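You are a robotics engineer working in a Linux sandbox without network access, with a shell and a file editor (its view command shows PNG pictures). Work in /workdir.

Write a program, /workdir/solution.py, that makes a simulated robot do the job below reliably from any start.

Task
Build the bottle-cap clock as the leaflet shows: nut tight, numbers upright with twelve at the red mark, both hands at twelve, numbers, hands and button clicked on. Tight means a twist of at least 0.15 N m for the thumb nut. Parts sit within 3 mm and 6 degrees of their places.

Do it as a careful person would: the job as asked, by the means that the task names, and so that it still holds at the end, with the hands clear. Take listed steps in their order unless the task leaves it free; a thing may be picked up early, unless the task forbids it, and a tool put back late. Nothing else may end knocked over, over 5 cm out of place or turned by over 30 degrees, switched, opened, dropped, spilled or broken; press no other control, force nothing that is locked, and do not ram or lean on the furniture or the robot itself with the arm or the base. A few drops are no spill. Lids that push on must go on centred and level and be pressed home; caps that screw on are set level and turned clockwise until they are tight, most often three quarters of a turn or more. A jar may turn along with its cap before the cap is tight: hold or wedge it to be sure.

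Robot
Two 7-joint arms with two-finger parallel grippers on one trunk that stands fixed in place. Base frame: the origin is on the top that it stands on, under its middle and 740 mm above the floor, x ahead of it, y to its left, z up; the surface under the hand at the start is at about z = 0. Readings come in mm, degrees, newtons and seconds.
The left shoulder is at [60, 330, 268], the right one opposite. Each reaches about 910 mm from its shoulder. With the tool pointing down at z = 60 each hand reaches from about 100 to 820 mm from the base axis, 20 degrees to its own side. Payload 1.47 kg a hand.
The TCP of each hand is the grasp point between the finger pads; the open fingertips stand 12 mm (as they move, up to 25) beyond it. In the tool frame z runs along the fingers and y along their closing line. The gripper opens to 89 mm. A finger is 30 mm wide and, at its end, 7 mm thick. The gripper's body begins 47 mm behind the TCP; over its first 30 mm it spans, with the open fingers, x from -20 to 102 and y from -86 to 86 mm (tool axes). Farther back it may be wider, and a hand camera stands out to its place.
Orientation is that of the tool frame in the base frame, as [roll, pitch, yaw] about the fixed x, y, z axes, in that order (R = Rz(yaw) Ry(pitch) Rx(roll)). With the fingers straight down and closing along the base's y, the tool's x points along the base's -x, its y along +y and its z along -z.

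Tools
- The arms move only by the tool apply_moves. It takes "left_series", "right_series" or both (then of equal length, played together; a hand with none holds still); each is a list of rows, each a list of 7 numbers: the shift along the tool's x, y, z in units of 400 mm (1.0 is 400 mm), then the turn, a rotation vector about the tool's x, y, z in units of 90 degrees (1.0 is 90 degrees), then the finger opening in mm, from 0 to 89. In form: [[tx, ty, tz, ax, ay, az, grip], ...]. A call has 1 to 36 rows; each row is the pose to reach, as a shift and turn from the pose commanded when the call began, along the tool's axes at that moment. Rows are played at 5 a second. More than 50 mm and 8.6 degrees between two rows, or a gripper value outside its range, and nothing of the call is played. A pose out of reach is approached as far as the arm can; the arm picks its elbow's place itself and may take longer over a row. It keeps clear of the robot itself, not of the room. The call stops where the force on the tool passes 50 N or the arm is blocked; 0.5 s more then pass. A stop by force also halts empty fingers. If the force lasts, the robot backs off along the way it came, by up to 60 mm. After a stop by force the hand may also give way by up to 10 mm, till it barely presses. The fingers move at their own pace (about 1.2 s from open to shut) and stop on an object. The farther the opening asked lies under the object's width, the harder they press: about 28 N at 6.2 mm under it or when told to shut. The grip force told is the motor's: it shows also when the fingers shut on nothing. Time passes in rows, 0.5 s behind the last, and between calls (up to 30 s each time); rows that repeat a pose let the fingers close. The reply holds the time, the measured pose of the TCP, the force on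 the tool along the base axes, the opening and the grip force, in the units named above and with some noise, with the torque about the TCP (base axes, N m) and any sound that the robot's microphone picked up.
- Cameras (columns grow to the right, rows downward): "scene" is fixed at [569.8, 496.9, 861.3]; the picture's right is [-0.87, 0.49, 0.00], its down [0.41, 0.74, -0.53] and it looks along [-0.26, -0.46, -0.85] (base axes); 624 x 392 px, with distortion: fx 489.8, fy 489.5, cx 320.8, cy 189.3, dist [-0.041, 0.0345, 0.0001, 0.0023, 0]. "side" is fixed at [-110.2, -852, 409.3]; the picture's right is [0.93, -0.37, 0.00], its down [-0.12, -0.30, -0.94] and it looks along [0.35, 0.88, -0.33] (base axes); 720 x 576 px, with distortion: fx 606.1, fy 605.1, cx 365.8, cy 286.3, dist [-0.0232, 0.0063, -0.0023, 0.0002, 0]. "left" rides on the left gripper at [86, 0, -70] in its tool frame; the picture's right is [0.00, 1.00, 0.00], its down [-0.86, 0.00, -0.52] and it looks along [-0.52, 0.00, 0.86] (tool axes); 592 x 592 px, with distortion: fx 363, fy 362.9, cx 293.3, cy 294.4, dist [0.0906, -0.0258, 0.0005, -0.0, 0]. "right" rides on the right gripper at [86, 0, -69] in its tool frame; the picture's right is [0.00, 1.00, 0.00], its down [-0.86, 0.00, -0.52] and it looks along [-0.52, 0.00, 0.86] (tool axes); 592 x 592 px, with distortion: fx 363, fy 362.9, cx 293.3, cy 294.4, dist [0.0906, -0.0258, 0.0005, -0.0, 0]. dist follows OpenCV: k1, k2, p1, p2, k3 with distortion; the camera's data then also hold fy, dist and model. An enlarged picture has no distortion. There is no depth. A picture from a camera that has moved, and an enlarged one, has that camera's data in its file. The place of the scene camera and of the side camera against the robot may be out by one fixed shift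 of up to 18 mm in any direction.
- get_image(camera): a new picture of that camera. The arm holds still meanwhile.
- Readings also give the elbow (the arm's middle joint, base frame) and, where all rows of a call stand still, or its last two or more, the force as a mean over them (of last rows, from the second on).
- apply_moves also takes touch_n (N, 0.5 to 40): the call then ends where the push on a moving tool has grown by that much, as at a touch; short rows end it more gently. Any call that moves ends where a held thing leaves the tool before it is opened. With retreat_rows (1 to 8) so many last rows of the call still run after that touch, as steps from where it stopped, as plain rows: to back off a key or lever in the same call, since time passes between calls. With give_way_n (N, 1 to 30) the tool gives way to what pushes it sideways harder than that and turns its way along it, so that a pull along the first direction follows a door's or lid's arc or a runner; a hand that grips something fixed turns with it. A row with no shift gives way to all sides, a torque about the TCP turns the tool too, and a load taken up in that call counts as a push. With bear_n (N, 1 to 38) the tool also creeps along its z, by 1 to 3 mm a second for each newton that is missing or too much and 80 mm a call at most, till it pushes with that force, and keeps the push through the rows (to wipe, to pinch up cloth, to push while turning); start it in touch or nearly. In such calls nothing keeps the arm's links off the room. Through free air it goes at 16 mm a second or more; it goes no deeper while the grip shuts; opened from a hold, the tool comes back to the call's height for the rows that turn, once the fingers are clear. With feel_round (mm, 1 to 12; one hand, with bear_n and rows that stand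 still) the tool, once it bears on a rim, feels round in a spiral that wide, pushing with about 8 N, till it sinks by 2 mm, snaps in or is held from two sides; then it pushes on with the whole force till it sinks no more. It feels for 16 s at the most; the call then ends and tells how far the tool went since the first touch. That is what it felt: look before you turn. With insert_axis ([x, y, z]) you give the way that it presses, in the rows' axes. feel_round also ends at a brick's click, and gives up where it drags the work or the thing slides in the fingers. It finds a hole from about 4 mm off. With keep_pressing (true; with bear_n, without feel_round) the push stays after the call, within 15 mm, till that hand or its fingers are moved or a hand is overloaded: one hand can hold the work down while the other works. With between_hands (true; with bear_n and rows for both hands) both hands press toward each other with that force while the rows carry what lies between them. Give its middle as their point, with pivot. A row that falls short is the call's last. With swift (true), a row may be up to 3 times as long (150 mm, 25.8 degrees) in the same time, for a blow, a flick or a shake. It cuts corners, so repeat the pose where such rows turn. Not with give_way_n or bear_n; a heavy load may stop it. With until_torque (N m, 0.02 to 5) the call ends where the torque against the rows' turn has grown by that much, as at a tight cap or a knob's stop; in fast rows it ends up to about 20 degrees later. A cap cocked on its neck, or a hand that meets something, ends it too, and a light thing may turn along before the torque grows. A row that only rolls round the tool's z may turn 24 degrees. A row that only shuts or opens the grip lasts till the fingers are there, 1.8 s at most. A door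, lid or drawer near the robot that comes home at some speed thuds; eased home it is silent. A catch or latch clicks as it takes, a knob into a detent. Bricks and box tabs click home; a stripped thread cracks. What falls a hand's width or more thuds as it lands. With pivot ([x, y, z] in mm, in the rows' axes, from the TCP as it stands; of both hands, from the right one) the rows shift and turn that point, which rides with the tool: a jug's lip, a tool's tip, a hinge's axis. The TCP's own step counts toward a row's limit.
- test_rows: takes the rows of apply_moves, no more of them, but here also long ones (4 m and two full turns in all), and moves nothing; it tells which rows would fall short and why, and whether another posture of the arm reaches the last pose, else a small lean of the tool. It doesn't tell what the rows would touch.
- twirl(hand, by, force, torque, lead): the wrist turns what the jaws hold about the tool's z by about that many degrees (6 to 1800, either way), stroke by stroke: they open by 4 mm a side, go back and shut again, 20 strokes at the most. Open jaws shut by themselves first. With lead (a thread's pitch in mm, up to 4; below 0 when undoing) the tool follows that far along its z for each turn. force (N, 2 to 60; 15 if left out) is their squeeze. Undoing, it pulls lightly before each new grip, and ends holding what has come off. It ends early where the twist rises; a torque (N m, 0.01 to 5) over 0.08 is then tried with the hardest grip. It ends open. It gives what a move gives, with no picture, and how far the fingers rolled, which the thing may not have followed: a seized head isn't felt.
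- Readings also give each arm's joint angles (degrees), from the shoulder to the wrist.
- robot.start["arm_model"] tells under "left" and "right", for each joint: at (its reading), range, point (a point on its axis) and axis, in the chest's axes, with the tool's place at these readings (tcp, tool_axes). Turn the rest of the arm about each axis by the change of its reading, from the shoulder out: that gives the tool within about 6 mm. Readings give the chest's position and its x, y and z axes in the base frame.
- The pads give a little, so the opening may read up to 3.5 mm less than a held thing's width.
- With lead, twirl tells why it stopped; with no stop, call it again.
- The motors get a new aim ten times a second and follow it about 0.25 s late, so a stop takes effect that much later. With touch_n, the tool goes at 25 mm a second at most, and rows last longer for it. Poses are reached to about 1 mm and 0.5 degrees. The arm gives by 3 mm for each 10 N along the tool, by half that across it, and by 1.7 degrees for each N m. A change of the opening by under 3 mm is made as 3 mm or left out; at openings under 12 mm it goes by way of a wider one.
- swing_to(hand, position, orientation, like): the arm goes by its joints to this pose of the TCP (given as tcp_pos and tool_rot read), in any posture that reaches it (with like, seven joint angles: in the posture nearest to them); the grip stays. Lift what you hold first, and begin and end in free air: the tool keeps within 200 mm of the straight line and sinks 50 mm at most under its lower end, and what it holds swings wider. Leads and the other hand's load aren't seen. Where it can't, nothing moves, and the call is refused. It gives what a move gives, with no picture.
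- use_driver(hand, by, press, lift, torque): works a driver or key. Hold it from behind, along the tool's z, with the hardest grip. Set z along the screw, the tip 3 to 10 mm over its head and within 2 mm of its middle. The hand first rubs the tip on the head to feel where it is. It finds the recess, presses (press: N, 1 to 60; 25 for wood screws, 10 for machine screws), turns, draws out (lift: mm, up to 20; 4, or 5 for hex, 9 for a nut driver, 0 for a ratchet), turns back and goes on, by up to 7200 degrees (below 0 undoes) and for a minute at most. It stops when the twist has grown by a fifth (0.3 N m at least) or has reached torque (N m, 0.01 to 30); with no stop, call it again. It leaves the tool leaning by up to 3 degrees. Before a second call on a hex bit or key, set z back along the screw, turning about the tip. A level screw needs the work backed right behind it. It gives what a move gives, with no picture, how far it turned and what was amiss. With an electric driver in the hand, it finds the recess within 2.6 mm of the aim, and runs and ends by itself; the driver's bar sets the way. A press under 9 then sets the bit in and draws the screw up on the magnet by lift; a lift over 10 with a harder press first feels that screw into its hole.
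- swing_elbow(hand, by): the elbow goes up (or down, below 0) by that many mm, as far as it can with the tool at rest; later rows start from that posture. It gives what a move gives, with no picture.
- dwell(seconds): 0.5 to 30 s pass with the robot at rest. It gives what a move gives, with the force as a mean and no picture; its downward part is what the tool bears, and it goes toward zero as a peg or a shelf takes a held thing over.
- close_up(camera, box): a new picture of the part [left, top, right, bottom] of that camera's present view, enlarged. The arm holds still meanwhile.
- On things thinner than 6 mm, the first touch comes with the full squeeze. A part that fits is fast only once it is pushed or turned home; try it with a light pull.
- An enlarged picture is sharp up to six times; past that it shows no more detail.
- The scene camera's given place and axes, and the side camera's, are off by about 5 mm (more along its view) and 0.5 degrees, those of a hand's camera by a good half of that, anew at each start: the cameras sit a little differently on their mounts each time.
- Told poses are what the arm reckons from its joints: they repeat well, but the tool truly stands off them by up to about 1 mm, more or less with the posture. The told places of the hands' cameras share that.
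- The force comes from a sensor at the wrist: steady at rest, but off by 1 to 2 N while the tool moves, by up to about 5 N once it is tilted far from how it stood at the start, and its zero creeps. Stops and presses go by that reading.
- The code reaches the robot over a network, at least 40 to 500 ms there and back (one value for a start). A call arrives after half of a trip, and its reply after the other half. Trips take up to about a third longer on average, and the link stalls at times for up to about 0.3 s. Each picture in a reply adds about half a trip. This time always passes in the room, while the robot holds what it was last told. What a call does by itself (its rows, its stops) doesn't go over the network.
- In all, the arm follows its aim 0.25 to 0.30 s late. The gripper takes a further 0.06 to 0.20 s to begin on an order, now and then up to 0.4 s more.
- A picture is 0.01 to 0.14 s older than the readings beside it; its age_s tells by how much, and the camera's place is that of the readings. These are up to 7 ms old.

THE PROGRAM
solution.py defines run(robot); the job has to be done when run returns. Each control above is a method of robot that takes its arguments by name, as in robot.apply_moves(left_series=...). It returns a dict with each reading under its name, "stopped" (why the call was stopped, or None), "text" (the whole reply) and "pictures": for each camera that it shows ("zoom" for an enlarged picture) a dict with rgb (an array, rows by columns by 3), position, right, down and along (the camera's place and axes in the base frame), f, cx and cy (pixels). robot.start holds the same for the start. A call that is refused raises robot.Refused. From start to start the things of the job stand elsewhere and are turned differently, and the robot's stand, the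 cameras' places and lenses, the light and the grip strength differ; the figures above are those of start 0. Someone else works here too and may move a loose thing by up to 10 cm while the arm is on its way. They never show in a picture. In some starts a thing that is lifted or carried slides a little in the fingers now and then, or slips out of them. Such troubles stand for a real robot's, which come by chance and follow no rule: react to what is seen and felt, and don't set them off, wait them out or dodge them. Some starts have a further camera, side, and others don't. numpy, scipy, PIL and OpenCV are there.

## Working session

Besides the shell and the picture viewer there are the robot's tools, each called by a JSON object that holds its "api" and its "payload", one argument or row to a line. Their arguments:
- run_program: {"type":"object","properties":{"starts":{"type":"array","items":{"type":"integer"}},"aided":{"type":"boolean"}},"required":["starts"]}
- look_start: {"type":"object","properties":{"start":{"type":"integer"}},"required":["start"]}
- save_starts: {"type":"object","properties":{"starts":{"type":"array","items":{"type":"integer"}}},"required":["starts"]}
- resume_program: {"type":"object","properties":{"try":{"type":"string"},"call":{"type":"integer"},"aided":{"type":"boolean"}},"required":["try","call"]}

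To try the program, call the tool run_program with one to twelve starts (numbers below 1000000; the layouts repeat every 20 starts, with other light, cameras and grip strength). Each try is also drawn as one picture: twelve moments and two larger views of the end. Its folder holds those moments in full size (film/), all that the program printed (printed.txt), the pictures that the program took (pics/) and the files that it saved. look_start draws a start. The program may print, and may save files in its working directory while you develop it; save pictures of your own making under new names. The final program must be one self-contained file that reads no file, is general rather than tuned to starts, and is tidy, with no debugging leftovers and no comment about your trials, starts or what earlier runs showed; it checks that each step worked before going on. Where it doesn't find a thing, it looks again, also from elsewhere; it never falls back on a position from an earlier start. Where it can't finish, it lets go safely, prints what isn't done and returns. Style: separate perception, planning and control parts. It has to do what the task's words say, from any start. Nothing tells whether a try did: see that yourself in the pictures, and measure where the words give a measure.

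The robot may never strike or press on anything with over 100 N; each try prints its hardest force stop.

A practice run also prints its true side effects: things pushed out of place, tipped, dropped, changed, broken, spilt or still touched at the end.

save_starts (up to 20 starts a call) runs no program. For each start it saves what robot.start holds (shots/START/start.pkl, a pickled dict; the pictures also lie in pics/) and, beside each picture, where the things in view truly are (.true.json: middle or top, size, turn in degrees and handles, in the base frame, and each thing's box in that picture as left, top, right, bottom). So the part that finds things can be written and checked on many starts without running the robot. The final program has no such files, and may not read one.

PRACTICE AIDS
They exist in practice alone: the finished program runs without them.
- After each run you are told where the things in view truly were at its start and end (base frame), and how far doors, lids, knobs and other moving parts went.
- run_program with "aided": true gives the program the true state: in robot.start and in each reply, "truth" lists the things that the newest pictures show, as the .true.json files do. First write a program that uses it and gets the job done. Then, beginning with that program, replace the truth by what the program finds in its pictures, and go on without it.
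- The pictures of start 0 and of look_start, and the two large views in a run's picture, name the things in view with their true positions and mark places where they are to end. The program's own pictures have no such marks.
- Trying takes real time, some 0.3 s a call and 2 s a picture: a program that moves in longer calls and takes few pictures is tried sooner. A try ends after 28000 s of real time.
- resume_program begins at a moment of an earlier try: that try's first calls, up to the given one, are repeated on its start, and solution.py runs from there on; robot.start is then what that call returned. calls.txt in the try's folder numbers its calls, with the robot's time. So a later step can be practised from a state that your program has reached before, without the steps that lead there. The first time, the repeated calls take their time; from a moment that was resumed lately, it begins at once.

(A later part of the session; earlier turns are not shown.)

```bash
cd /workdir && cat src/p5_*.py src/p6_*.py
```

```text
# ---------------------------------------------------------------------------
# Control: one arm with its fingers and its camera
# ---------------------------------------------------------------------------

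STIFFNESS = 3.3  # N at most for each mm that the arm is told to go beyond a touch
THREAD_PITCH = 1.0


class Arm:
    def __init__(self, robot, side):
        self.robot, self.side = robot, side
        self.chain = Chain(robot.start, side)
        self.lens = Lens()
        self.load, self.clicked = None, False
        self.note(robot.start)
        self.reckon()
        self.opening = min(self.width, 89.0)
        self.camera = robot.start["pictures"][side]
        self.mount = inverse(self.tool) @ told_pose(self.camera)

    def note(self, reply):
        rotation = Rotation.from_euler("xyz", reply[f"{self.side}_tool_rot"], degrees=True)
        self.tool = frame(reply[f"{self.side}_tcp_pos"], rotation.as_matrix())
        self.angles = np.array(reply[f"{self.side}_joint angles"])
        self.force = np.array(reply[f"{self.side}_contact_force"])
        self.width = reply[f"{self.side}_gripper_width"]
        self.reply = reply
        self.listen(reply)

    def listen(self, reply):
        self.clicked |= bool(re.search(r"heard.*(snap|click)", reply["text"]))

    def reckon(self, aim=None):
        """Keeps track of the commanded pose, from which rows count; the tool strays about it a little."""
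        self.readings = 1 if aim is None else min(self.readings + 1, 6)
        self.aim = self.tool if aim is None else aim @ motion(six_of(inverse(aim) @ self.tool) / self.readings)

    def rows(self, poses):
        """The rows that lead through the poses; their turns run on past half a circle."""
        rows, before = [], np.zeros(3)
        for pose in poses:
            six = six_of(inverse(self.aim) @ pose)
            before = min((six[3:] - extra * unit(six[3:]) for extra in (0, 360)), key=lambda way: length(way - before))
            rows.append([*map(float, six[:3] / 400), *map(float, before / 90), self.opening])
        return {f"{self.side}_series": rows}

    def play(self, poses, pace=40.0, rest=0, **options):
        """Moves through the poses, pace mm a row at most; tells why it was stopped, if it was."""
        steps = subdivide([self.aim, *poses], pace)
        steps += steps[-1:] * rest
        while steps:
            count = 1
            while count < min(len(steps), 36) and gap_between(self.aim, steps[count])[1] < 165:
                count += 1
            start, end = self.aim, steps[count - 1]
            self.note(self.robot.apply_moves(**self.rows(steps[:count]), **options))
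            if self.reply["stopped"] and "touch_n" in options:
                way = unit(place_of(end) - place_of(start))
                self.aim = frame(place_of(start) + way * (way @ (place_of(self.tool) - place_of(start))), end[:3, :3])
            elif self.reply["stopped"] or "bear_n" in options or gap_between(self.tool, end)[0] > 2:
                self.reckon()
            elif gap_between(start, end)[0] > 10:
                self.reckon(end)
            else:
                self.aim = end
            if self.reply["stopped"]:
                return self.reply["stopped"]
            steps = steps[count:]
        return None

    def rehearse(self, poses):
        """What the robot says of a way through the poses, without moving."""
        reply = self.robot.test_rows(**self.rows(poses[::math.ceil(len(poses) / 30)] + poses[-1:]))
        self.listen(reply)
        return reply["text"]

    def follow(self, way, pace=40.0):
        """Moves along a way that should be free; tells whether the arm got to its end."""
        stopped = self.play(way, pace, rest=1)
        if stopped:
            raise Trouble(f"the {self.side} arm was {stopped.split(';')[0]}")
        distance, angle = gap_between(self.tool, way[-1])
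        return distance < 4 and angle < 4

    def move(self, pose, pace=40.0):
        if not self.follow([pose], pace):
            raise Trouble(f"the {self.side} arm fell short of its goal")

    def back_off(self, way):
        """Shifts the tool; where the arm stands in its own way, the wrist unwinds as it goes."""
        sense = np.sign(self.chain.polar(self.tool, self.angles)[5])
        for unwinding in (0, 10, 25, 50, 90):
            goal = frame(way) @ self.aim @ turn(z=sense * unwinding)
            if "fall short" not in self.rehearse(subdivide([self.aim, goal], 15)):
                break
        self.play([goal], 15, rest=1)

    def feel_to(self, pose, push=3.0, pace=3.0):
        """Moves gently toward a pose until something pushes back; tells how many mm are left."""
        way = unit(place_of(pose) - place_of(self.aim))
        self.play([pose], pace, touch_n=push)
        return float(way @ (place_of(pose) - place_of(self.tool)))

    def press(self, force):
        """From a touch, pushes down harder and harder until it clicks or has this force, and eases off again."""
        touch, unloaded = self.aim, self.force[2]
        for _ in range(6):
            missing = force - (self.force[2] - unloaded)
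            if self.clicked or missing < 2:
                break
            self.bear(shift(z=-min(missing, 15) / STIFFNESS - 0.5) @ self.aim, 1.0)
        self.bear(shift(z=-0.5) @ touch, 3.0)

    def bear(self, pose, pace):
        """Commands a pose against something that holds the tool back."""
        self.note(self.robot.apply_moves(**self.rows(subdivide([self.aim, pose], pace) + [pose] * 2)))
        self.aim = pose
        if self.reply["stopped"]:
            self.reckon()
            raise Trouble(f"a press was stopped: {self.reply['stopped']}")

    def screw(self, by, torque):
        """Turns what stands between the jaws, following its thread; tells whether it became tight."""
        self.note(self.robot.twirl(hand=self.side, by=by, force=15, torque=torque, lead=math.copysign(THREAD_PITCH, by)))
        self.opening = self.width
        tight = "rose to the torque" in (self.reply["stopped"] or "")
        self.reckon()
        return tight

    def way_to(self, goal, obstacles=()):
        """A clear way to the goal that the arm can follow, or None."""
        cloud = hand_cloud(round(self.width if self.load else max(self.width, self.opening)))
        if self.load:
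            cloud += part_cloud(self.load.part).moved(self.load.hold)
        ways = routes(self.chain, self.aim, self.angles, goal, cloud, obstacles, low=bool(self.load) and self.load.part is not DIAL)
        for way in itertools.islice(ways, 6):
            verdict = self.rehearse(way)
            if "fall short" not in verdict:
                return way
            if "no clear posture reaches the last pose" in verdict:
                break
        return None

    def reach_any(self, goals, obstacles):
        """Goes to the first of the goals that the arm can get to; tells whether there was one."""
        ways = (self.way_to(goal, obstacles) for goal in goals)
        return any(way and self.follow(way) for way in ways)

    def travel(self, goal, obstacles):
        if not self.reach_any([goal, goal], obstacles):
            raise Trouble(f"the {self.side} arm found no clear way")

    def swing(self, goal):
        """Goes by the joints, through free air, and ends with the elbow up."""
        angles = self.chain.solve(goal)
        if angles is None:
            raise Trouble(f"a pose is out of the {self.side} arm's reach")
        orientation = Rotation.from_matrix(goal[:3, :3]).as_euler("xyz", degrees=True)
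        self.note(self.robot.swing_to(hand=self.side, position=place_of(goal).tolist(),
                                      orientation=orientation.tolist(), like=angles.tolist()))
        self.wait()
        self.reckon()

    def is_holding(self):
        return -4 < self.width - self.load.width < 2

    def wait(self, seconds=0.5):
        self.note(self.robot.dwell(seconds=seconds))

    def set_fingers(self, opening):
        self.opening = float(np.clip(opening, 0, 89))
        self.play([self.aim], rest=1)

    def look(self, point=None, size=None):
        """A view of a field size mm wide around a point, or of all that the camera sees."""
        rows, columns = self.camera["rgb"].shape[:2]
        window = [0, 0, columns, rows]
        if point is not None:
            seen = carry(inverse(self.tool @ self.mount @ self.lens.offset), point)
            flat = seen[:2] / max(seen[2], 1.0)
            flat *= 1 + self.camera["dist"][0] * min(flat @ flat, 1.0)
            half = np.clip(self.camera["f"] * size / 2 / max(seen[2], 1.0), columns / 12, min(rows, columns) / 2)
            middle = np.clip(flat * self.camera["f"] + (self.camera["cx"], self.camera["cy"]),
                             half, (columns - half, rows - half))
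            window = [*(middle - half), *(middle + half)]
        reply = self.robot.close_up(camera=self.side, box=[float(edge) for edge in window])
        self.listen(reply)
        return View(reply["pictures"]["zoom"], self.lens, self.tool, finger_solids(self.width))


@dataclass
class Load:
    """A part in the fingers, its width there, its pose in the tool's frame, and where it came from."""
    part: Part
    width: float
    hold: np.ndarray
    source: np.ndarray


def subdivide(poses, pace, sweep=8.0):
    """The poses after the first, with steps between them of at most pace mm and sweep degrees."""
    steps = []
    for before, after in zip(poses, poses[1:]):
        six = six_of(inverse(before) @ after)
        count = max(1, math.ceil(max(length(six[:3]) / pace, length(six[3:]) / sweep)))
        steps += [before @ motion(six * k / count) for k in range(1, count + 1)]
    return steps


# ---------------------------------------------------------------------------
# Control: two arms that take turns, and looking for things with them
# ---------------------------------------------------------------------------

# Rounds of views from high above: the arm, and its camera's x and y.
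SURVEYS = ((("left", 300, 370), ("left", 300, 30), ("right", 300, -400)),
           (("right", 370, -520), ("right", 380, -200), ("left", 380, 120), ("left", 350, 420)))
SURVEY_HEIGHT, WIDE_HEIGHT, CLOSE_HEIGHT = 520.0, 290.0, 75.0
LOOSE_PARTS = (WASHER, NUT, HOUR_HAND, MINUTE_HAND, BUTTON)


class Crew:
    """Both arms; one works at a time while the other keeps out of its way."""

    def __init__(self, robot):
        self.arms = {side: Arm(robot, side) for side in ("left", "right")}
        self.bench = Bench([arm.chain for arm in self.arms.values()])
        self.arm = self.arms["left"]
        self.calibrated_on = {}
        self.overviews = []
        self.last_seen = {}

    @property
    def chains(self):
        return [self.arm.chain] + [arm.chain for arm in self.arms.values() if arm is not self.arm]

    @property
    def clicked(self):
        """Whether a click was heard since this was last unset."""
        return any(arm.clicked for arm in self.arms.values())

    @clicked.setter
    def clicked(self, value):
        for arm in self.arms.values():
            arm.clicked = value

    def use(self, chain):
        for arm in self.arms.values():
            if arm.chain is chain:
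                self.arm = arm
            else:
                self.park(arm)

    def use_for(self, *points):
        """Sets to work the arm that reaches the points best, with its camera calibrated."""
        def effort(chain):
            tools = [pointing_down(point, bearing(point - chain.foot)) for point in points]
            return sum(strain(chain, tool) for tool in tools) + 0.6 * (chain is not self.arm.chain)

        self.use(min(self.chains, key=effort))
        self.calibrate()

    def park(self, arm):
        goal = parking_pose(arm.chain, self.bench)
        if gap_between(arm.tool, goal)[0] > 30:
            self.rise(arm)
            arm.swing(goal)

    def rise(self, arm):
        """Lifts the tool into free air."""
        azimuth, radius, z, *_, roll = arm.chain.polar(arm.tool, arm.angles)
        stands = (azimuth, np.clip(radius, 270, 430)), (np.clip(azimuth, -45, 45), 300), (0, 350)
        goals = [arm.chain.from_polar((*stand, 260, 0, 0, roll)) for stand in stands]
        if z < 220 and not arm.reach_any(goals, self.obstacles()):
            raise Trouble(f"the {arm.side} arm found no clear way up")

    def freshen(self):
        """Brings the arm back into its usual posture, elbow up."""
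        self.rise(self.arm)
        azimuth, radius, z, *_ = self.arm.chain.polar(self.arm.tool)
        self.arm.swing(self.arm.chain.from_polar((azimuth, np.clip(radius, 270, 400), max(z, 280), 0, 0, 0)))

    def obstacles(self):
        return self.bench.obstacles()

    def visit(self, point, height, rolls):
        """Takes the camera to a vantage near each roll in turn, beginning at the nearer end."""
        arm, obstacles = self.arm, self.obstacles()
        arm.opening = max(arm.opening, 89.0 if height > 150 else 60.0)
        now = arm.chain.polar(arm.tool, arm.angles)[5]
        visited = []
        for roll in sorted(rolls, reverse=abs(max(rolls) - now) < abs(min(rolls) - now)):
            if arm.reach_any(itertools.islice(vantages(arm, point, height, roll, visited, obstacles), 8), obstacles):
                visited.append(arm.tool)
                yield arm

    def look_from(self, point, height, rolls, size=None):
        """Views of a point from as many sides as there are rolls, or from two at least."""
        views = [arm.look(point if size else None, size) for arm in self.visit(point, height, rolls)]
        if len(views) < min(len(rolls), 2):
            raise Trouble(f"the {self.arm.side} arm has no vantage of {np.round(point)}")
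        return views

    def go_look(self, point, height, roll=0):
        """Takes the camera to one vantage of a point."""
        if not any(self.visit(point, height, (roll,))):
            raise Trouble(f"the {self.arm.side} arm has no vantage of {np.round(point)}")

    def survey(self, stands):
        """Views of the whole table from high above."""
        views = []
        for side, x, y in stands:
            self.use(self.arms[side].chain)
            self.rise(self.arm)
            self.arm.swing(overhead_pose(self.arm, (x, y, SURVEY_HEIGHT)))
            self.arm.set_fingers(89)
            if not self.arm.lens.cast.any():
                self.arm.lens.learn_cast(self.arm.look())
            views.append(self.arm.look())
        return views

    def get_bearings(self):
        """Finds the large things, the papers and the movement."""
        bench, views = self.bench, []
        for stands in SURVEYS:
            views += self.survey(stands)
            for thing in (CRADLE, DIAL, TRAY, STRIP):
                taken = [bench.solids(other)[0] for other in bench.poses]
                pose = bench.poses.get(thing, find_large(views, thing, RISER_TOP * (thing is DIAL), taken))
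                if pose is not None:
                    bench.poses[thing] = pose
            missing = [thing.name for thing in (CRADLE, DIAL, TRAY, STRIP) if thing not in bench.poses]
            if not missing:
                break
        else:
            raise Trouble(f"not found: {', '.join(missing)}")
        bench.poses[DIAL] = facing_right_way(views, DIAL, bench.poses[DIAL])
        bench.stands = [RISER.moved(shift(z=-RISER_TOP) @ bench.poses[DIAL])]
        for chain, other in itertools.permutations(self.chains):
            chain.neighbour = other.solids(parking_pose(other, bench))
        self.add_overviews(views)

    def add_overviews(self, views):
        """Learns from wide views where the papers stand and where the table is bare."""
        self.overviews += views
        self.bench.papers = find_papers(self.overviews, self.bench.stands[:1] + self.bench.solids(DIAL)[:1])
        grid = map_grid((150, 560))
        roomy = bare_table(self.overviews, grid) > 45
        self.bench.bare_spots = list(grid[::5, ::5][roomy[::5, ::5]])

    def calibrate(self):
        """Measures how the working arm's camera sits, on the cradle or on the board once that lies there."""
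        arm, bench = self.arm, self.bench
        thing = DIAL if DIAL in bench.fitted else CRADLE
        if self.calibrated_on.get(arm.side) is thing:
            return
        guess = level(bench.poses[thing])
        guess[2, 3] = CRADLE_SEAT * (thing is DIAL)
        point = carry(guess, thing.middle)
        views = [view for height, rolls in ((215, (0,)), (100, (-120, -40, 40, 120)))
                 for view in self.look_from(point, height, rolls, 1.15 * thing.size)]
        others = [solid for part in bench.fitted if part is not thing for solid in bench.solids(part)]
        own_poses = [find_near(view, thing, guess) for view in views]
        pose = calibrate(views, thing.shape, guess, own_poses, others)
        pose = facing_right_way(views, thing, pose)
        if agreement(views, thing.shape, pose, None, others) < 0.45:
            raise Trouble(f"the {arm.side} camera does not show the {thing.name} as expected")
        bench.move(thing, pose)
        self.calibrated_on[arm.side] = thing

    def see(self, part, guess, spread, reach, others=None):
        """The part's pose near the guess, from where the camera stands; None if it isn't there."""
        point = carry(guess, part.middle)
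        view = self.arm.look(point, 1.15 * part.size + 16)
        if others is None:
            others = self.bench.near(point, part)
        pose, shown = refine([view], part, guess, spread, reach, others)
        return pose if shown > WELL_SEEN + 0.1 * (part in HANDS) else None

    def see_on_shaft(self, hand):
        """The pose of a hand on the shaft, from where the camera stands; None if it isn't there."""
        seat = self.bench.seat(hand)
        view = self.arm.look(place_of(seat), 2 * hand.size)
        pose, shown = hand_on_shaft(view, hand, seat, self.bench.near(place_of(seat), hand))
        return pose if shown > FULLY_SEEN else None

    def check_base(self):
        """Measures anew the cradle, or the board once that lies on it, from where the camera stands."""
        arm, bench = self.arm, self.bench
        thing = DIAL if DIAL in bench.fitted else CRADLE
        others = [solid for part in bench.fitted if part is not thing for solid in bench.solids(part)]
        if arm.load:
            others += [solid.moved(arm.tool @ arm.load.hold) for solid in arm.load.part.shape.solids]
        view = arm.look(carry(bench.poses[thing], thing.middle), 1.05 * thing.size)
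        pose = fit([view], thing.shape, bench.poses[thing], (2, 2, 0.5, 0.1, 0.1, 0.7), (3, 2, 1.4, 1, 0.6), None, others)
        if agreement([view], thing.shape, pose, None, others) < 0.4:
            raise Trouble(f"the {thing.name} does not show where it was")
        bench.move(thing, pose)

    def measure_shaft(self):
        """Measures where the movement's shaft stands."""
        bench = self.bench
        views = self.look_from(carry(bench.poses[MOVEMENT], (0, 0, 42)), 65, (-45, 45), 60)
        self.check_base()
        others = [solid for part in bench.fitted if part is not MOVEMENT for solid in bench.solids(part)]
        pose = fit(views, SHAFT, bench.poses[MOVEMENT], (2, 2, 0.5, 0, 0, 0), (2, 1.5, 1, 0.6, 0.4, 0.3), None, others)
        if agreement(views, SHAFT, pose, None, others) < 0.35:
            raise Trouble("the shaft does not show in the middle of the board")
        bench.poses[MOVEMENT] = pose

    def wide_views(self, point):
        """One wide view around a point, if an arm gets there."""
        self.use_for(point)
        return [arm.look() for arm in self.visit(point, WIDE_HEIGHT, (0,))]

    def take_stock(self):
        """Finds the loose parts about the strip and reads the caps on the tray."""
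        bench = self.bench
        views = self.wide_views(place_of(bench.poses[STRIP]) + (30, 0, 0))
        for view in views:
            bench.poses[STRIP] = level(find_near(view, STRIP, bench.poses[STRIP], held=True))
        self.add_overviews(views)
        self.read_caps()
        for part in LOOSE_PARTS:
            self.find_in(views, part)
        if WASHER in bench.poses:
            x, y, z = place_of(bench.poses[WASHER])
            bench.stands += [turned_body([(radius, 0), (radius, max(z + top, 1))], 12, (x, y))
                             for radius, top in ((8.5, -1), (3.5, 7))]

    def read_caps(self):
        """Measures the tray, wherever it has got to, and reads the caps on its posts."""
        bench = self.bench
        point = carry(bench.poses[TRAY], (0, 0, 25))
        self.use_for(point)
        unread = [cap for cap in CAPS if cap not in bench.fitted]
        for arm in self.visit(point, 210, (-90, 90)):
            view = arm.look(point, 280)
            bench.move(TRAY, level(find_near(view, TRAY, bench.poses[TRAY], held=True)))
            read = read_tray(view, bench.poses[TRAY])
            bench.poses.update({cap: read[cap] for cap in unread if cap in read})
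            unread = [cap for cap in unread if cap not in read]
            if not unread:
                break

    def find_in(self, views, part):
        """Takes a close look at what the wide views show of the part's paint; tells whether that was the part."""
        if part is DIAL:
            return self.find_board(views)
        blobs = [blob for view in views for blob in blobs_of(view, part, self.bench.lookalikes(part), 12)]
        tried = []
        for merit, view, pixel in sorted(blobs, key=lambda blob: -blob[0]):
            point = self.on_surface(view, pixel, part)
            if merit > 0.1 and len(tried) < 3 and all(length(point - other) > 25 for other in tried):
                tried.append(point)
                if self.locate(part, point):
                    return True
        return False

    def on_surface(self, view, pixel, part):
        """The point just above whatever lies under a pixel."""
        points = np.array([view.at_height(pixel, z) for z in range(70, 0, -2)])
        gaps = np.min([solid.distance(points) for solid in self.bench.obstacles(part)], axis=0)
        return points[np.argmax((gaps < 4) | (points[:, 2] < 5))]

    def locate(self, part, point):
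        """Measures from three sides how a part lies near the point; tells whether it is there.

        The nut looks the same from both ends; its top is taken to be where it was last.
        """
        bench = self.bench
        self.use_for(point, place_of(bench.poses[CRADLE]))
        views = [arm.look(point, 1.3 * part.size + 55) for arm in self.visit(point, CLOSE_HEIGHT + part.size / 2, (-90, 0, 90))]
        others = bench.near(point - 5 * UP, part)
        pose = pose_near(views, part, point, bench.lookalikes(part), others) if len(views) > 1 else None
        if pose is None:
            return False
        top = self.last_seen[part][:3, 2] if part is NUT and part in self.last_seen else UP
        if part in (WASHER, NUT) and pose[:3, 2] @ top < 0:
            pose = part.turned_over(pose)
        if tilt_of(pose) < 4:
            pose = refine(views, part, level(pose), (1, 1, 1, 0, 0, 2), 1, others)[0]
        bench.poses[part] = pose
        if bench.lies_on(TRAY, point):
            self.check_tray(views, point)
        return True

    def check_tray(self, views, point):
        """Measures the posts and the caps about a point of the tray in close views."""
        bench = self.bench
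        others = bench.near(point * (1, 1, 0), TRAY)
        pose = fit(views, POSTS, bench.poses[TRAY], (1.5, 1.5, 0, 0, 0, 0.3), (2, 1.4, 1, 0.6), None, others)
        if agreement(views, POSTS, pose, None, others) > 0.4:
            bench.poses[TRAY] = pose
        for cap in CAPS:
            if cap in bench.poses and length(place_of(bench.poses[cap]) - point) < 55:
                pose, shown = refine(views, cap, bench.poses[cap], (1.5, 1.5, 1, 3, 3, 5), 2, bench.near(point, cap))
                if shown > FULLY_SEEN:
                    bench.poses[cap] = pose

    def find_board(self, views):
        guess = find_large(views, DIAL, RISER_TOP)
        if guess is None:
            return False
        point = carry(guess, DIAL.middle)
        self.use_for(point, place_of(self.bench.poses[CRADLE]))
        views = self.look_from(point, 210, (-60, 60), 330)
        pose = fit(views, DIAL.shape, find_near(views[-1], DIAL, guess), (5, 5, 15, 5, 5, 3), (6, 4, 3, 2, 1.4, 1, 0.6))
        if agreement(views, DIAL.shape, pose) < WELL_SEEN:
            return False
        self.bench.poses[DIAL] = facing_right_way(views, DIAL, level(pose) if tilt_of(pose) < 1 else pose)
        return True

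    def forget(self, part, pose):
        """Notes that a part has to be looked for, and where to begin."""
        self.bench.poses.pop(part, None)
        self.last_seen[part] = pose

    def search(self, part):
        """Looks for a part where it was last seen, then where it may have got to, then everywhere."""
        bench = self.bench
        bench.poses.pop(part, None)
        if part in CAPS:
            self.read_caps()
        if part in bench.poses or (part not in self.last_seen and self.find_in(self.overviews, part)):
            return
        for pose in [self.last_seen.get(part, self.arm.tool)] + [bench.poses[thing] for thing in (CRADLE, STRIP, TRAY)]:
            if self.find_in(self.wide_views(place_of(pose) * (1, 1, 0)), part):
                return
        for stands in SURVEYS:
            if self.find_in(self.survey(stands), part):
                return
        raise Missing(f"the {part.name} is nowhere to be seen")
```

```bash
cd /workdir && cat src/p7_*.py src/p8_*.py
```

```text
# ---------------------------------------------------------------------------
# Control: taking a part up, carrying it and putting it down
# ---------------------------------------------------------------------------

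SQUEEZE, STRADDLE = 8.0, 9.5
TOUCH, CLICK_FORCE = 3.5, 32.0
NUDGES = [np.zeros(3)] * 2 + [radius * heading(angle) for radius, first in ((0.7, 0), (1.5, 45))
                              for angle in range(first, 360, 90)]


def way_out(tool):
    """The direction nearest to up in which open fingers pass by what is between them."""
    return unit(UP - tool[:3, 1] * tool[2, 1])


class Handler(Crew):
    def __init__(self, robot):
        super().__init__(robot)
        self.setbacks = 0

    def plan(self, part, targets, most_effort):
        """The best plan that an arm can follow, or None; its arm is set to work.

        For every second setback of the present step one plan is passed over.
        """
        source = shift(z=part.graze) @ self.bench.poses[part]
        refused, chosen = [], []
        for plan in plan_moves(self.chains, part, source, targets, self.bench.obstacles(part), most_effort):
            ends = source @ plan.grasp, plan.target @ plan.grasp
            if all(chain is not plan.chain or wrists_apart(end, tool) for chain, tool in refused for end in ends):
                self.use(plan.chain)
                out_of_reach = [(plan.chain, end) for end in ends if self.arm.way_to(shift(z=HOVER) @ end) is None]
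                refused += out_of_reach
                chosen += [] if out_of_reach else [plan]
                if len(chosen) > self.setbacks // 2 or len(refused) > 10:
                    break
        if not chosen:
            return None
        self.use(chosen[-1].chain)
        self.calibrate()
        return chosen[-1]

    def take(self, part, plan):
        """Goes over the part, makes sure that it is still there, grips it and lifts it."""
        arm, bench = self.arm, self.bench
        source = bench.poses[part]
        out = way_out(source @ plan.grasp)
        arm.opening = plan.grip.width + plan.room
        arm.travel(frame(out * (2 * HOVER if part is DIAL else HOVER)) @ source @ plan.grasp, self.obstacles())
        spread = (2, 2, 0.3, 0, 0, 3) if tilt_of(source) < 1 else (1, 1, 1, 1, 1, 1)
        seen = self.see(part, source, spread, 3)
        if seen is None:
            self.forget(part, source)
            raise Trouble(f"the {part.name} is no longer where it was")
        grasp = seen @ plan.grasp
        bench.poses[part] = seen
        arm.move(frame(out * min(plan.grip.band[1] + 8, 20)) @ grasp)
        blocked = arm.feel_to(grasp, TOUCH, pace=1.5 if part.graze else 3) > 1.5 + part.graze
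        self.forget(part, seen)
        if blocked:
            raise Trouble(f"the fingers met something on their way to the {part.name}")
        arm.load, self.clicked = Load(part, plan.grip.width, inverse(arm.tool) @ seen, seen), False
        arm.set_fingers(plan.grip.width - SQUEEZE)
        self.check_grip()
        arm.move(frame(out * LIFT) @ arm.aim, pace=8)

    def check_grip(self):
        arm = self.arm
        part = arm.load.part
        self.last_seen[part] = arm.tool @ arm.load.hold
        if not arm.is_holding():
            arm.load = None
            raise Trouble(f"the {part.name} is not in the fingers; they read {arm.width} mm")

    def check_load(self):
        """Measures how the part sits in the fingers."""
        arm, load = self.arm, self.arm.load
        self.check_grip()
        guess = arm.tool @ load.hold
        view = arm.look(carry(guess, load.part.middle), 1.15 * load.part.size + 16)
        pose, shown = pose_in_fingers(view, load.part, guess, carry(arm.tool, (0, 0, fingertip(arm.width) - 3)))
        if shown < WELL_SEEN:
            raise Trouble(f"the {load.part.name} does not sit in the fingers as it was taken")
        load.hold = inverse(arm.tool) @ pose

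    def bring(self, pose):
        """Carries the load to this pose of its own."""
        self.arm.travel(pose @ inverse(self.arm.load.hold), self.obstacles())
        self.check_load()

    def release(self):
        """Opens the fingers a little; the part is taken to stay where it is."""
        arm, load = self.arm, self.arm.load
        self.bench.poses[load.part] = arm.tool @ load.hold
        arm.load = None
        arm.set_fingers(max(load.width, arm.width) + RELEASE_ROOM)

    def withdraw(self, by=HOVER):
        self.arm.move(frame(way_out(self.arm.aim) * by) @ self.arm.aim, pace=15)

    def set_down(self, pose):
        """From above, lowers the load to a pose or until it touches, and leaves it there."""
        arm, part = self.arm, self.arm.load.part
        arm.feel_to(pose @ inverse(arm.load.hold), TOUCH)
        self.release()
        self.forget(part, pose)
        self.withdraw()

    def put_aside(self, part, point):
        """Sets a part down on the bare table near a point, more upright than it lay if need be."""
        bench = self.bench
        spots = bench.free_spots(part, point)
        plans = (self.plan(part, resting_targets(part, spots, *way), 5)
                 for way in ways_to_rest(part, tilt_of(bench.poses[part])))
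        plan = next(filter(None, plans), None)
        if not plan:
            self.forget(part, bench.poses[part])
            raise Trouble(f"no grasp of the {part.name} is clear")
        self.take(part, plan)
        self.bring(shift(z=20) @ plan.target)
        self.set_down(plan.target)
        if not self.locate(part, carry(plan.target, part.middle)):
            self.search(part)

    def insert(self, part, spin):
        """Lowers the load into its seat, turned by spin; where it catches, tries again a little aside."""
        arm, seat = self.arm, SEATS[part]
        self.bring(shift(z=seat.mouth + 4 + part.size / 8) @ self.bench.seat(part) @ spin)
        if part is not DIAL:
            self.check_base()
        for nudge in NUDGES:
            goal = frame(nudge) @ self.bench.seat(part) @ spin @ inverse(arm.load.hold)
            arm.move(shift(z=seat.mouth + 2) @ goal, pace=5)
            arm.feel_to(shift(z=seat.drop - 0.5) @ goal, seat.push, pace=1.5)
            self.check_grip()
            if arm.tool[2, 3] - goal[2, 3] < seat.slack:
                return
            arm.move(shift(z=seat.mouth + 4) @ goal, pace=5)
            self.check_load()
        raise Trouble(f"the {part.name} catches above its seat")

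    def upright_grasp(self, part, pose):
        """The tool's pose, straight down and turned as little as may be, for a part in its seat.

        On a cap the fingers close toward the shaft, where there are no neighbours.
        """
        seat = self.bench.seat(part)
        step = 180 if part.period == 360 else part.period
        yaw = yaw_of(seat) + bearing(peg_place(part.number)) + 90 if part.number else yaw_of(pose @ part.grips[0].holds[0])
        yaw += step * round(wrap(yaw_of(self.arm.aim) - yaw) / step)
        return pointing_down((*seat[:2, 3], pose[2, 3] + (0 if part.number else 1.5) + fingertip(part.width)), yaw)

    def reach_round(self, part, pose):
        """Puts the open fingers on both sides of a part in its seat."""
        arm, grasp = self.arm, self.upright_grasp(part, pose)
        arm.opening = part.width + GRASP_ROOM
        distance, angle = gap_between(arm.aim, grasp)
        if distance > 4 or angle > 10:
            self.come_over(shift(z=15) @ grasp)
        if arm.feel_to(grasp, TOUCH) > 2:
            raise Trouble(f"the fingers met something beside the {part.name}")

    def come_over(self, tool):
        """Goes to a pose over the board; from near by it only rises first."""
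        arm = self.arm
        if length(place_of(arm.aim) - place_of(tool)) > 60 or gap_between(arm.aim, tool)[1] > 45:
            arm.travel(tool, self.obstacles())
        else:
            self.withdraw(max(tool[2, 3] - arm.aim[2, 3], 0))
            arm.move(tool, pace=15)

    def touch_top(self, part):
        """Brings the fingertips down on the top of a part in its seat.

        On a hand they stand on both sides of the shaft, and leave the blade in view.
        """
        arm, bench = self.arm, self.bench
        opening, yaw = (STRADDLE, yaw_of(bench.poses[part])) if part in HANDS else (0, yaw_of(arm.aim))
        tool = pointing_down(place_of(bench.seat(part)) + UP * (part.corners[:, 2].max() + fingertip(opening)), yaw)
        self.come_over(shift(z=7) @ tool)
        arm.set_fingers(opening)
        if arm.feel_to(shift(z=-1) @ tool, TOUCH, pace=1.5) > 5:
            raise Trouble(f"the {part.name} stands too high to be pressed home")

    def press_home(self, part):
        """From a touch, presses on the top of a part and lifts the fingers off it."""
        arm = self.arm
        arm.press(CLICK_FORCE)
        arm.play([shift(z=4) @ arm.aim])
        arm.set_fingers(part.width + GRASP_ROOM)
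        self.withdraw(4)

    def put_back(self):
        """Sets the load down where it came from, or else as it hangs on the bare table."""
        arm, load = self.arm, self.arm.load
        hanging = frame(rotation=(arm.tool @ load.hold)[:3, :3])
        hanging = shift(z=-carry(hanging, load.part.corners)[:, 2].min()) @ hanging
        for pose in [load.source] + [frame(spot) @ hanging for spot in self.bench.free_spots(load.part, place_of(arm.tool))]:
            if arm.reach_any([shift(z=HOVER) @ pose @ inverse(load.hold)], self.obstacles()):
                return self.set_down(pose)
        raise Trouble(f"the {arm.side} arm finds no place for the {load.part.name}")

    def let_go(self):
        """Frees the working arm: puts its load back where it came from and rises."""
        arm = self.arm
        arm.wait()
        arm.reckon()
        if arm.load and not arm.is_holding():
            self.forget(arm.load.part, arm.tool @ arm.load.hold)
            arm.load = None
        if arm.load and self.clicked:
            self.release()
        if arm.load:
            arm.back_off(way_out(arm.aim) * max(20, 100 - arm.aim[2, 3]))
            self.put_back()
        elif arm.aim[2, 3] < 130:
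            arm.set_fingers(arm.width + RELEASE_ROOM)
            arm.back_off(way_out(arm.aim) * 50)
        self.freshen()


# ---------------------------------------------------------------------------
# The job: the steps of the leaflet
# ---------------------------------------------------------------------------

LEAFLET = [MOVEMENT, DIAL, WASHER, NUT, *CAPS, HOUR_HAND, MINUTE_HAND, BUTTON]
NUT_TORQUE = 0.25
TRIES = 8


class Builder(Handler):
    def __init__(self, robot):
        super().__init__(robot)
        self.shaft_seen_by = None

    def steps(self):
        yield self.get_bearings
        for part in LEAFLET:
            if part is WASHER:
                yield self.take_stock
            yield functools.partial(self.fit, part)
        yield self.look_over

    def carry_out(self, step):
        """Does a step; after a setback the arm lets go and begins the step anew."""
        self.clicked = False
        for self.setbacks in range(TRIES):
            try:
                if self.setbacks:
                    self.let_go()
                return step()
            except Missing:
                raise
            except (Trouble, self.arm.robot.Refused) as trouble:
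                print(f"Setback: {trouble}.")
        raise Trouble(f"a step failed {TRIES} times")

    def fit(self, part):
        """Gets a part from wherever it is into its seat and makes it fast."""
        bench = self.bench
        if part not in bench.poses or (part is DIAL and part not in self.last_seen):
            self.search(part)
            self.last_seen[part] = bench.poses[part]
        if not self.sits(part):
            self.insert(part, self.fetch(part))
            if part is NUT and (inverse(bench.seat(NUT)) @ self.arm.tool @ self.arm.load.hold)[2, 3] < 2.5:
                self.reject_nut()
            if part is BUTTON:
                self.arm.press(12)
            self.release()
        if part is NUT:
            self.tighten()
        elif part in (*CAPS, *HANDS, BUTTON):
            self.click(part)
        self.confirm(part)
        bench.fitted.append(part)
        if part in (MOVEMENT, DIAL, NUT):
            self.shaft_seen_by = None

    def offset(self, part):
        """How far a part is from its seat: aside, above, tilted and turned."""
        pose = inverse(self.bench.seat(part)) @ self.bench.poses[part]
        return length(pose[:2, 3]), pose[2, 3], tilt_of(pose), wrap(yaw_of(pose), part.period)

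    def sits(self, part):
        """Whether the part lies in its seat, if not yet fast; the movement and the board must not ride on a rim."""
        aside, above, tilt, turned = self.offset(part)
        if part in (MOVEMENT, DIAL):
            return aside < 2.5 and abs(above + math.radians(tilt) * part.size / 2) < 2.3 and abs(turned) < 4
        return aside < 2.5 and -2.5 < above < SEATS[part].slack + 1.5 and tilt < 12 and (abs(turned) < 20 or part not in CAPS)

    def fetch(self, part):
        """Takes the part so that it can go into its seat, and tells by what it is to be turned there.

        A part that lies awry, or out of reach of such a grasp, is first set down on the bare table.
        """
        bench = self.bench
        for _ in range(6):
            source, seat = bench.poses[part], bench.seat(part)
            upright = tilt_of(source) < 5 or part in (WASHER, DIAL)
            plan = upright and self.plan(part, fixed_targets(part, seat), 3.5)
            if plan:
                if part not in (MOVEMENT, *CAPS) and self.shaft_seen_by is not self.arm:
                    self.measure_shaft()
                    self.shaft_seen_by = self.arm
                self.take(part, plan)
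                return turn(z=yaw_of(inverse(seat) @ plan.target))
            self.put_aside(part, place_of((source + seat) / 2 if upright else source))
        raise Trouble(f"the {part.name} does not come to lie upright")

    def see_seated(self, part, spread):
        """Measures a part in its seat from where the camera stands; None if it doesn't show."""
        bench = self.bench
        pose = self.see_on_shaft(part) if part in HANDS else self.see(part, bench.poses[part], spread, 3)
        if pose is not None:
            bench.poses[part] = pose
        return pose

    def inspect(self, part, spread):
        """Measures a part in its seat from where the camera stands, or else from other sides."""
        guess = self.bench.poses[part]
        near = length(place_of(self.arm.tool) - place_of(guess)) < 130 + part.size / 2
        steep = unit(place_of(self.arm.tool @ self.arm.mount) - place_of(guess))[2] > 0.5
        if near and steep and self.see_seated(part, spread) is not None:
            return
        self.withdraw(25 * near)
        for _ in self.visit(carry(guess, part.middle), CLOSE_HEIGHT + part.size / 2, (-60, 60)):
            if self.see_seated(part, spread) is not None:
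                return
        self.forget(part, guess)
        raise Trouble(f"the {part.name} does not show in its seat")

    def over_seat(self, part, height):
        """The part's pose, set level and centred at a height over its seat."""
        return shift(z=height) @ self.bench.seat(part) @ turn(z=self.offset(part)[3])

    def tighten(self):
        """Screws the nut down until the wrist feels that it is tight."""
        arm, bench = self.arm, self.bench
        idle = 0
        for _ in range(8):
            height = self.offset(NUT)[1]
            self.reach_round(NUT, self.over_seat(NUT, max(height, 0)))
            idle += height < 1.5
            if idle > 2:
                self.take_nut_off()
            start = arm.tool[2, 3]
            tight = arm.screw(1800, NUT_TORQUE)
            bench.poses[NUT] = self.over_seat(NUT, max(height + arm.tool[2, 3] - start, 0))
            if tight:
                self.withdraw()
                self.freshen()
                return
            self.inspect(NUT, (0.3, 0.3, 3, 1, 1, 10))
        raise Trouble("the nut does not become tight")

    def take_nut_off(self):
        """Grips a nut that spins freely on the washer, so that it is set aside and then turned over."""
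        arm, bench = self.arm, self.bench
        pose = bench.poses.pop(NUT)
        spot = bench.free_spots(NUT, place_of(pose), 1)[0]
        arm.load = Load(NUT, NUT.width, inverse(arm.tool) @ pose, frame(spot, pose[:3, :3]))
        arm.set_fingers(NUT.width - SQUEEZE)
        self.reject_nut()

    def reject_nut(self):
        """The thread only bites with the nut the right way up."""
        load = self.arm.load
        load.hold, load.source = NUT.turned_over(load.hold), NUT.turned_over(load.source)
        raise Trouble("the nut does not catch the thread this way up")

    def aim(self, part):
        """Brings a part in its seat down to its catch; a cap is also twisted until its number stands upright."""
        arm, bench = self.arm, self.bench
        for _ in range(5):
            self.inspect(part, (0.7, 0.7, 3, 4, 4, 6))
            if not self.sits(part):
                raise Trouble(f"the {part.name} does not sit in its place")
            _, above, _, turned = self.offset(part)
            if self.clicked or (above < 3.5 and (abs(turned) < 2.5 or part in HANDS)):
                return
            pose = self.over_seat(part, above)
            self.reach_round(part, pose)
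            grasp = inverse(pose) @ arm.aim
            arm.set_fingers(part.width - SQUEEZE)
            arm.move(pose @ turn(z=-turned) @ grasp, pace=2)
            arm.feel_to(bench.seat(part) @ grasp, TOUCH, pace=1.5)
            bench.poses[part] = arm.tool @ inverse(grasp)
            arm.set_fingers(part.width + GRASP_ROOM)
        raise Trouble(f"the {part.name} does not settle in its seat")

    def set_to_twelve(self, hand):
        """Turns a hand with the fingertips that rest on it; left loose, it would swing off again."""
        arm, seat = self.arm, self.bench.seat(hand)
        arm.move(shift(z=-1.5) @ arm.aim)
        for _ in range(6):
            if self.see_seated(hand, None) is None:
                raise Trouble(f"the {hand.name} does not show under the fingers")
            turned = self.offset(hand)[3]
            if abs(turned) < 1.2 or self.clicked:
                return
            arm.move(seat @ turn(z=-turned) @ inverse(seat) @ arm.aim)
        raise Trouble(f"the {hand.name} does not follow the fingers")

    def click(self, part):
        """Makes sure that a part points the right way and presses it home, unless it has clicked already."""
        if part is not BUTTON:
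            self.aim(part)
        if not self.clicked:
            self.touch_top(part)
            if part in HANDS:
                self.set_to_twelve(part)
            self.press_home(part)
        if not self.clicked:
            raise Trouble(f"the {part.name} does not click")

    def confirm(self, part):
        """Checks by a picture that the part is where it belongs."""
        arm, bench = self.arm, self.bench
        if arm.aim[2, 3] < 150:
            self.withdraw(max(SEATS[part].mouth, 20) if part is not DIAL else 70)
        if part in (MOVEMENT, DIAL, *CAPS):
            self.inspect(part, (1.5, 1.5, 1, 1, 1, 3))
        else:
            self.go_look(place_of(bench.poses[part]), CLOSE_HEIGHT)
            self.check_base()
            bench.poses[part] = self.over_seat(part, 0)
            self.inspect(part, (0.3, 0.3, 3, 2, 2, 10))
        aside, above, tilt, turned = self.offset(part)
        if not self.sits(part) or abs(above) > 2.5 or tilt > 6 or (abs(turned) > 5.5 and part.period == 360):
            raise Trouble(f"the {part.name} is {aside:.1f} mm aside, {above:.1f} mm high and turned by {turned:.0f} degrees")

    def look_over(self):
        """Checks in one last view that all the parts are still in place."""
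        bench = self.bench
        self.go_look(carry(bench.poses[DIAL], DIAL.middle), 130)
        self.check_base()
        view = self.arm.look(carry(bench.poses[DIAL], DIAL.middle), 220)
        for part in (*CAPS, *HANDS, BUTTON):
            if refine([view], part, bench.poses[part], (1, 1, 0.3, 0, 0, 2), 1, bench.obstacles(part))[1] < 0.3:
                print(f"The {part.name} does not show clearly in the last view.")

    def stand_clear(self):
        for arm in self.arms.values():
            self.park(arm)


def run(robot):
    builder = Builder(robot)
    try:
        for step in builder.steps():
            builder.carry_out(step)
        closing = [builder.stand_clear]
    except Trouble as trouble:
        print(f"Giving up: {trouble}.")
        closing = [builder.let_go, builder.stand_clear]
    for action in closing:
        try:
            action()
        except (Trouble, robot.Refused) as trouble:
            print(f"While clearing the hands: {trouble}.")
    undone = [part.name for part in LEAFLET if part not in builder.bench.fitted]
    print(f"Not fitted: {', '.join(undone)}." if undone else "The clock is built.")
```

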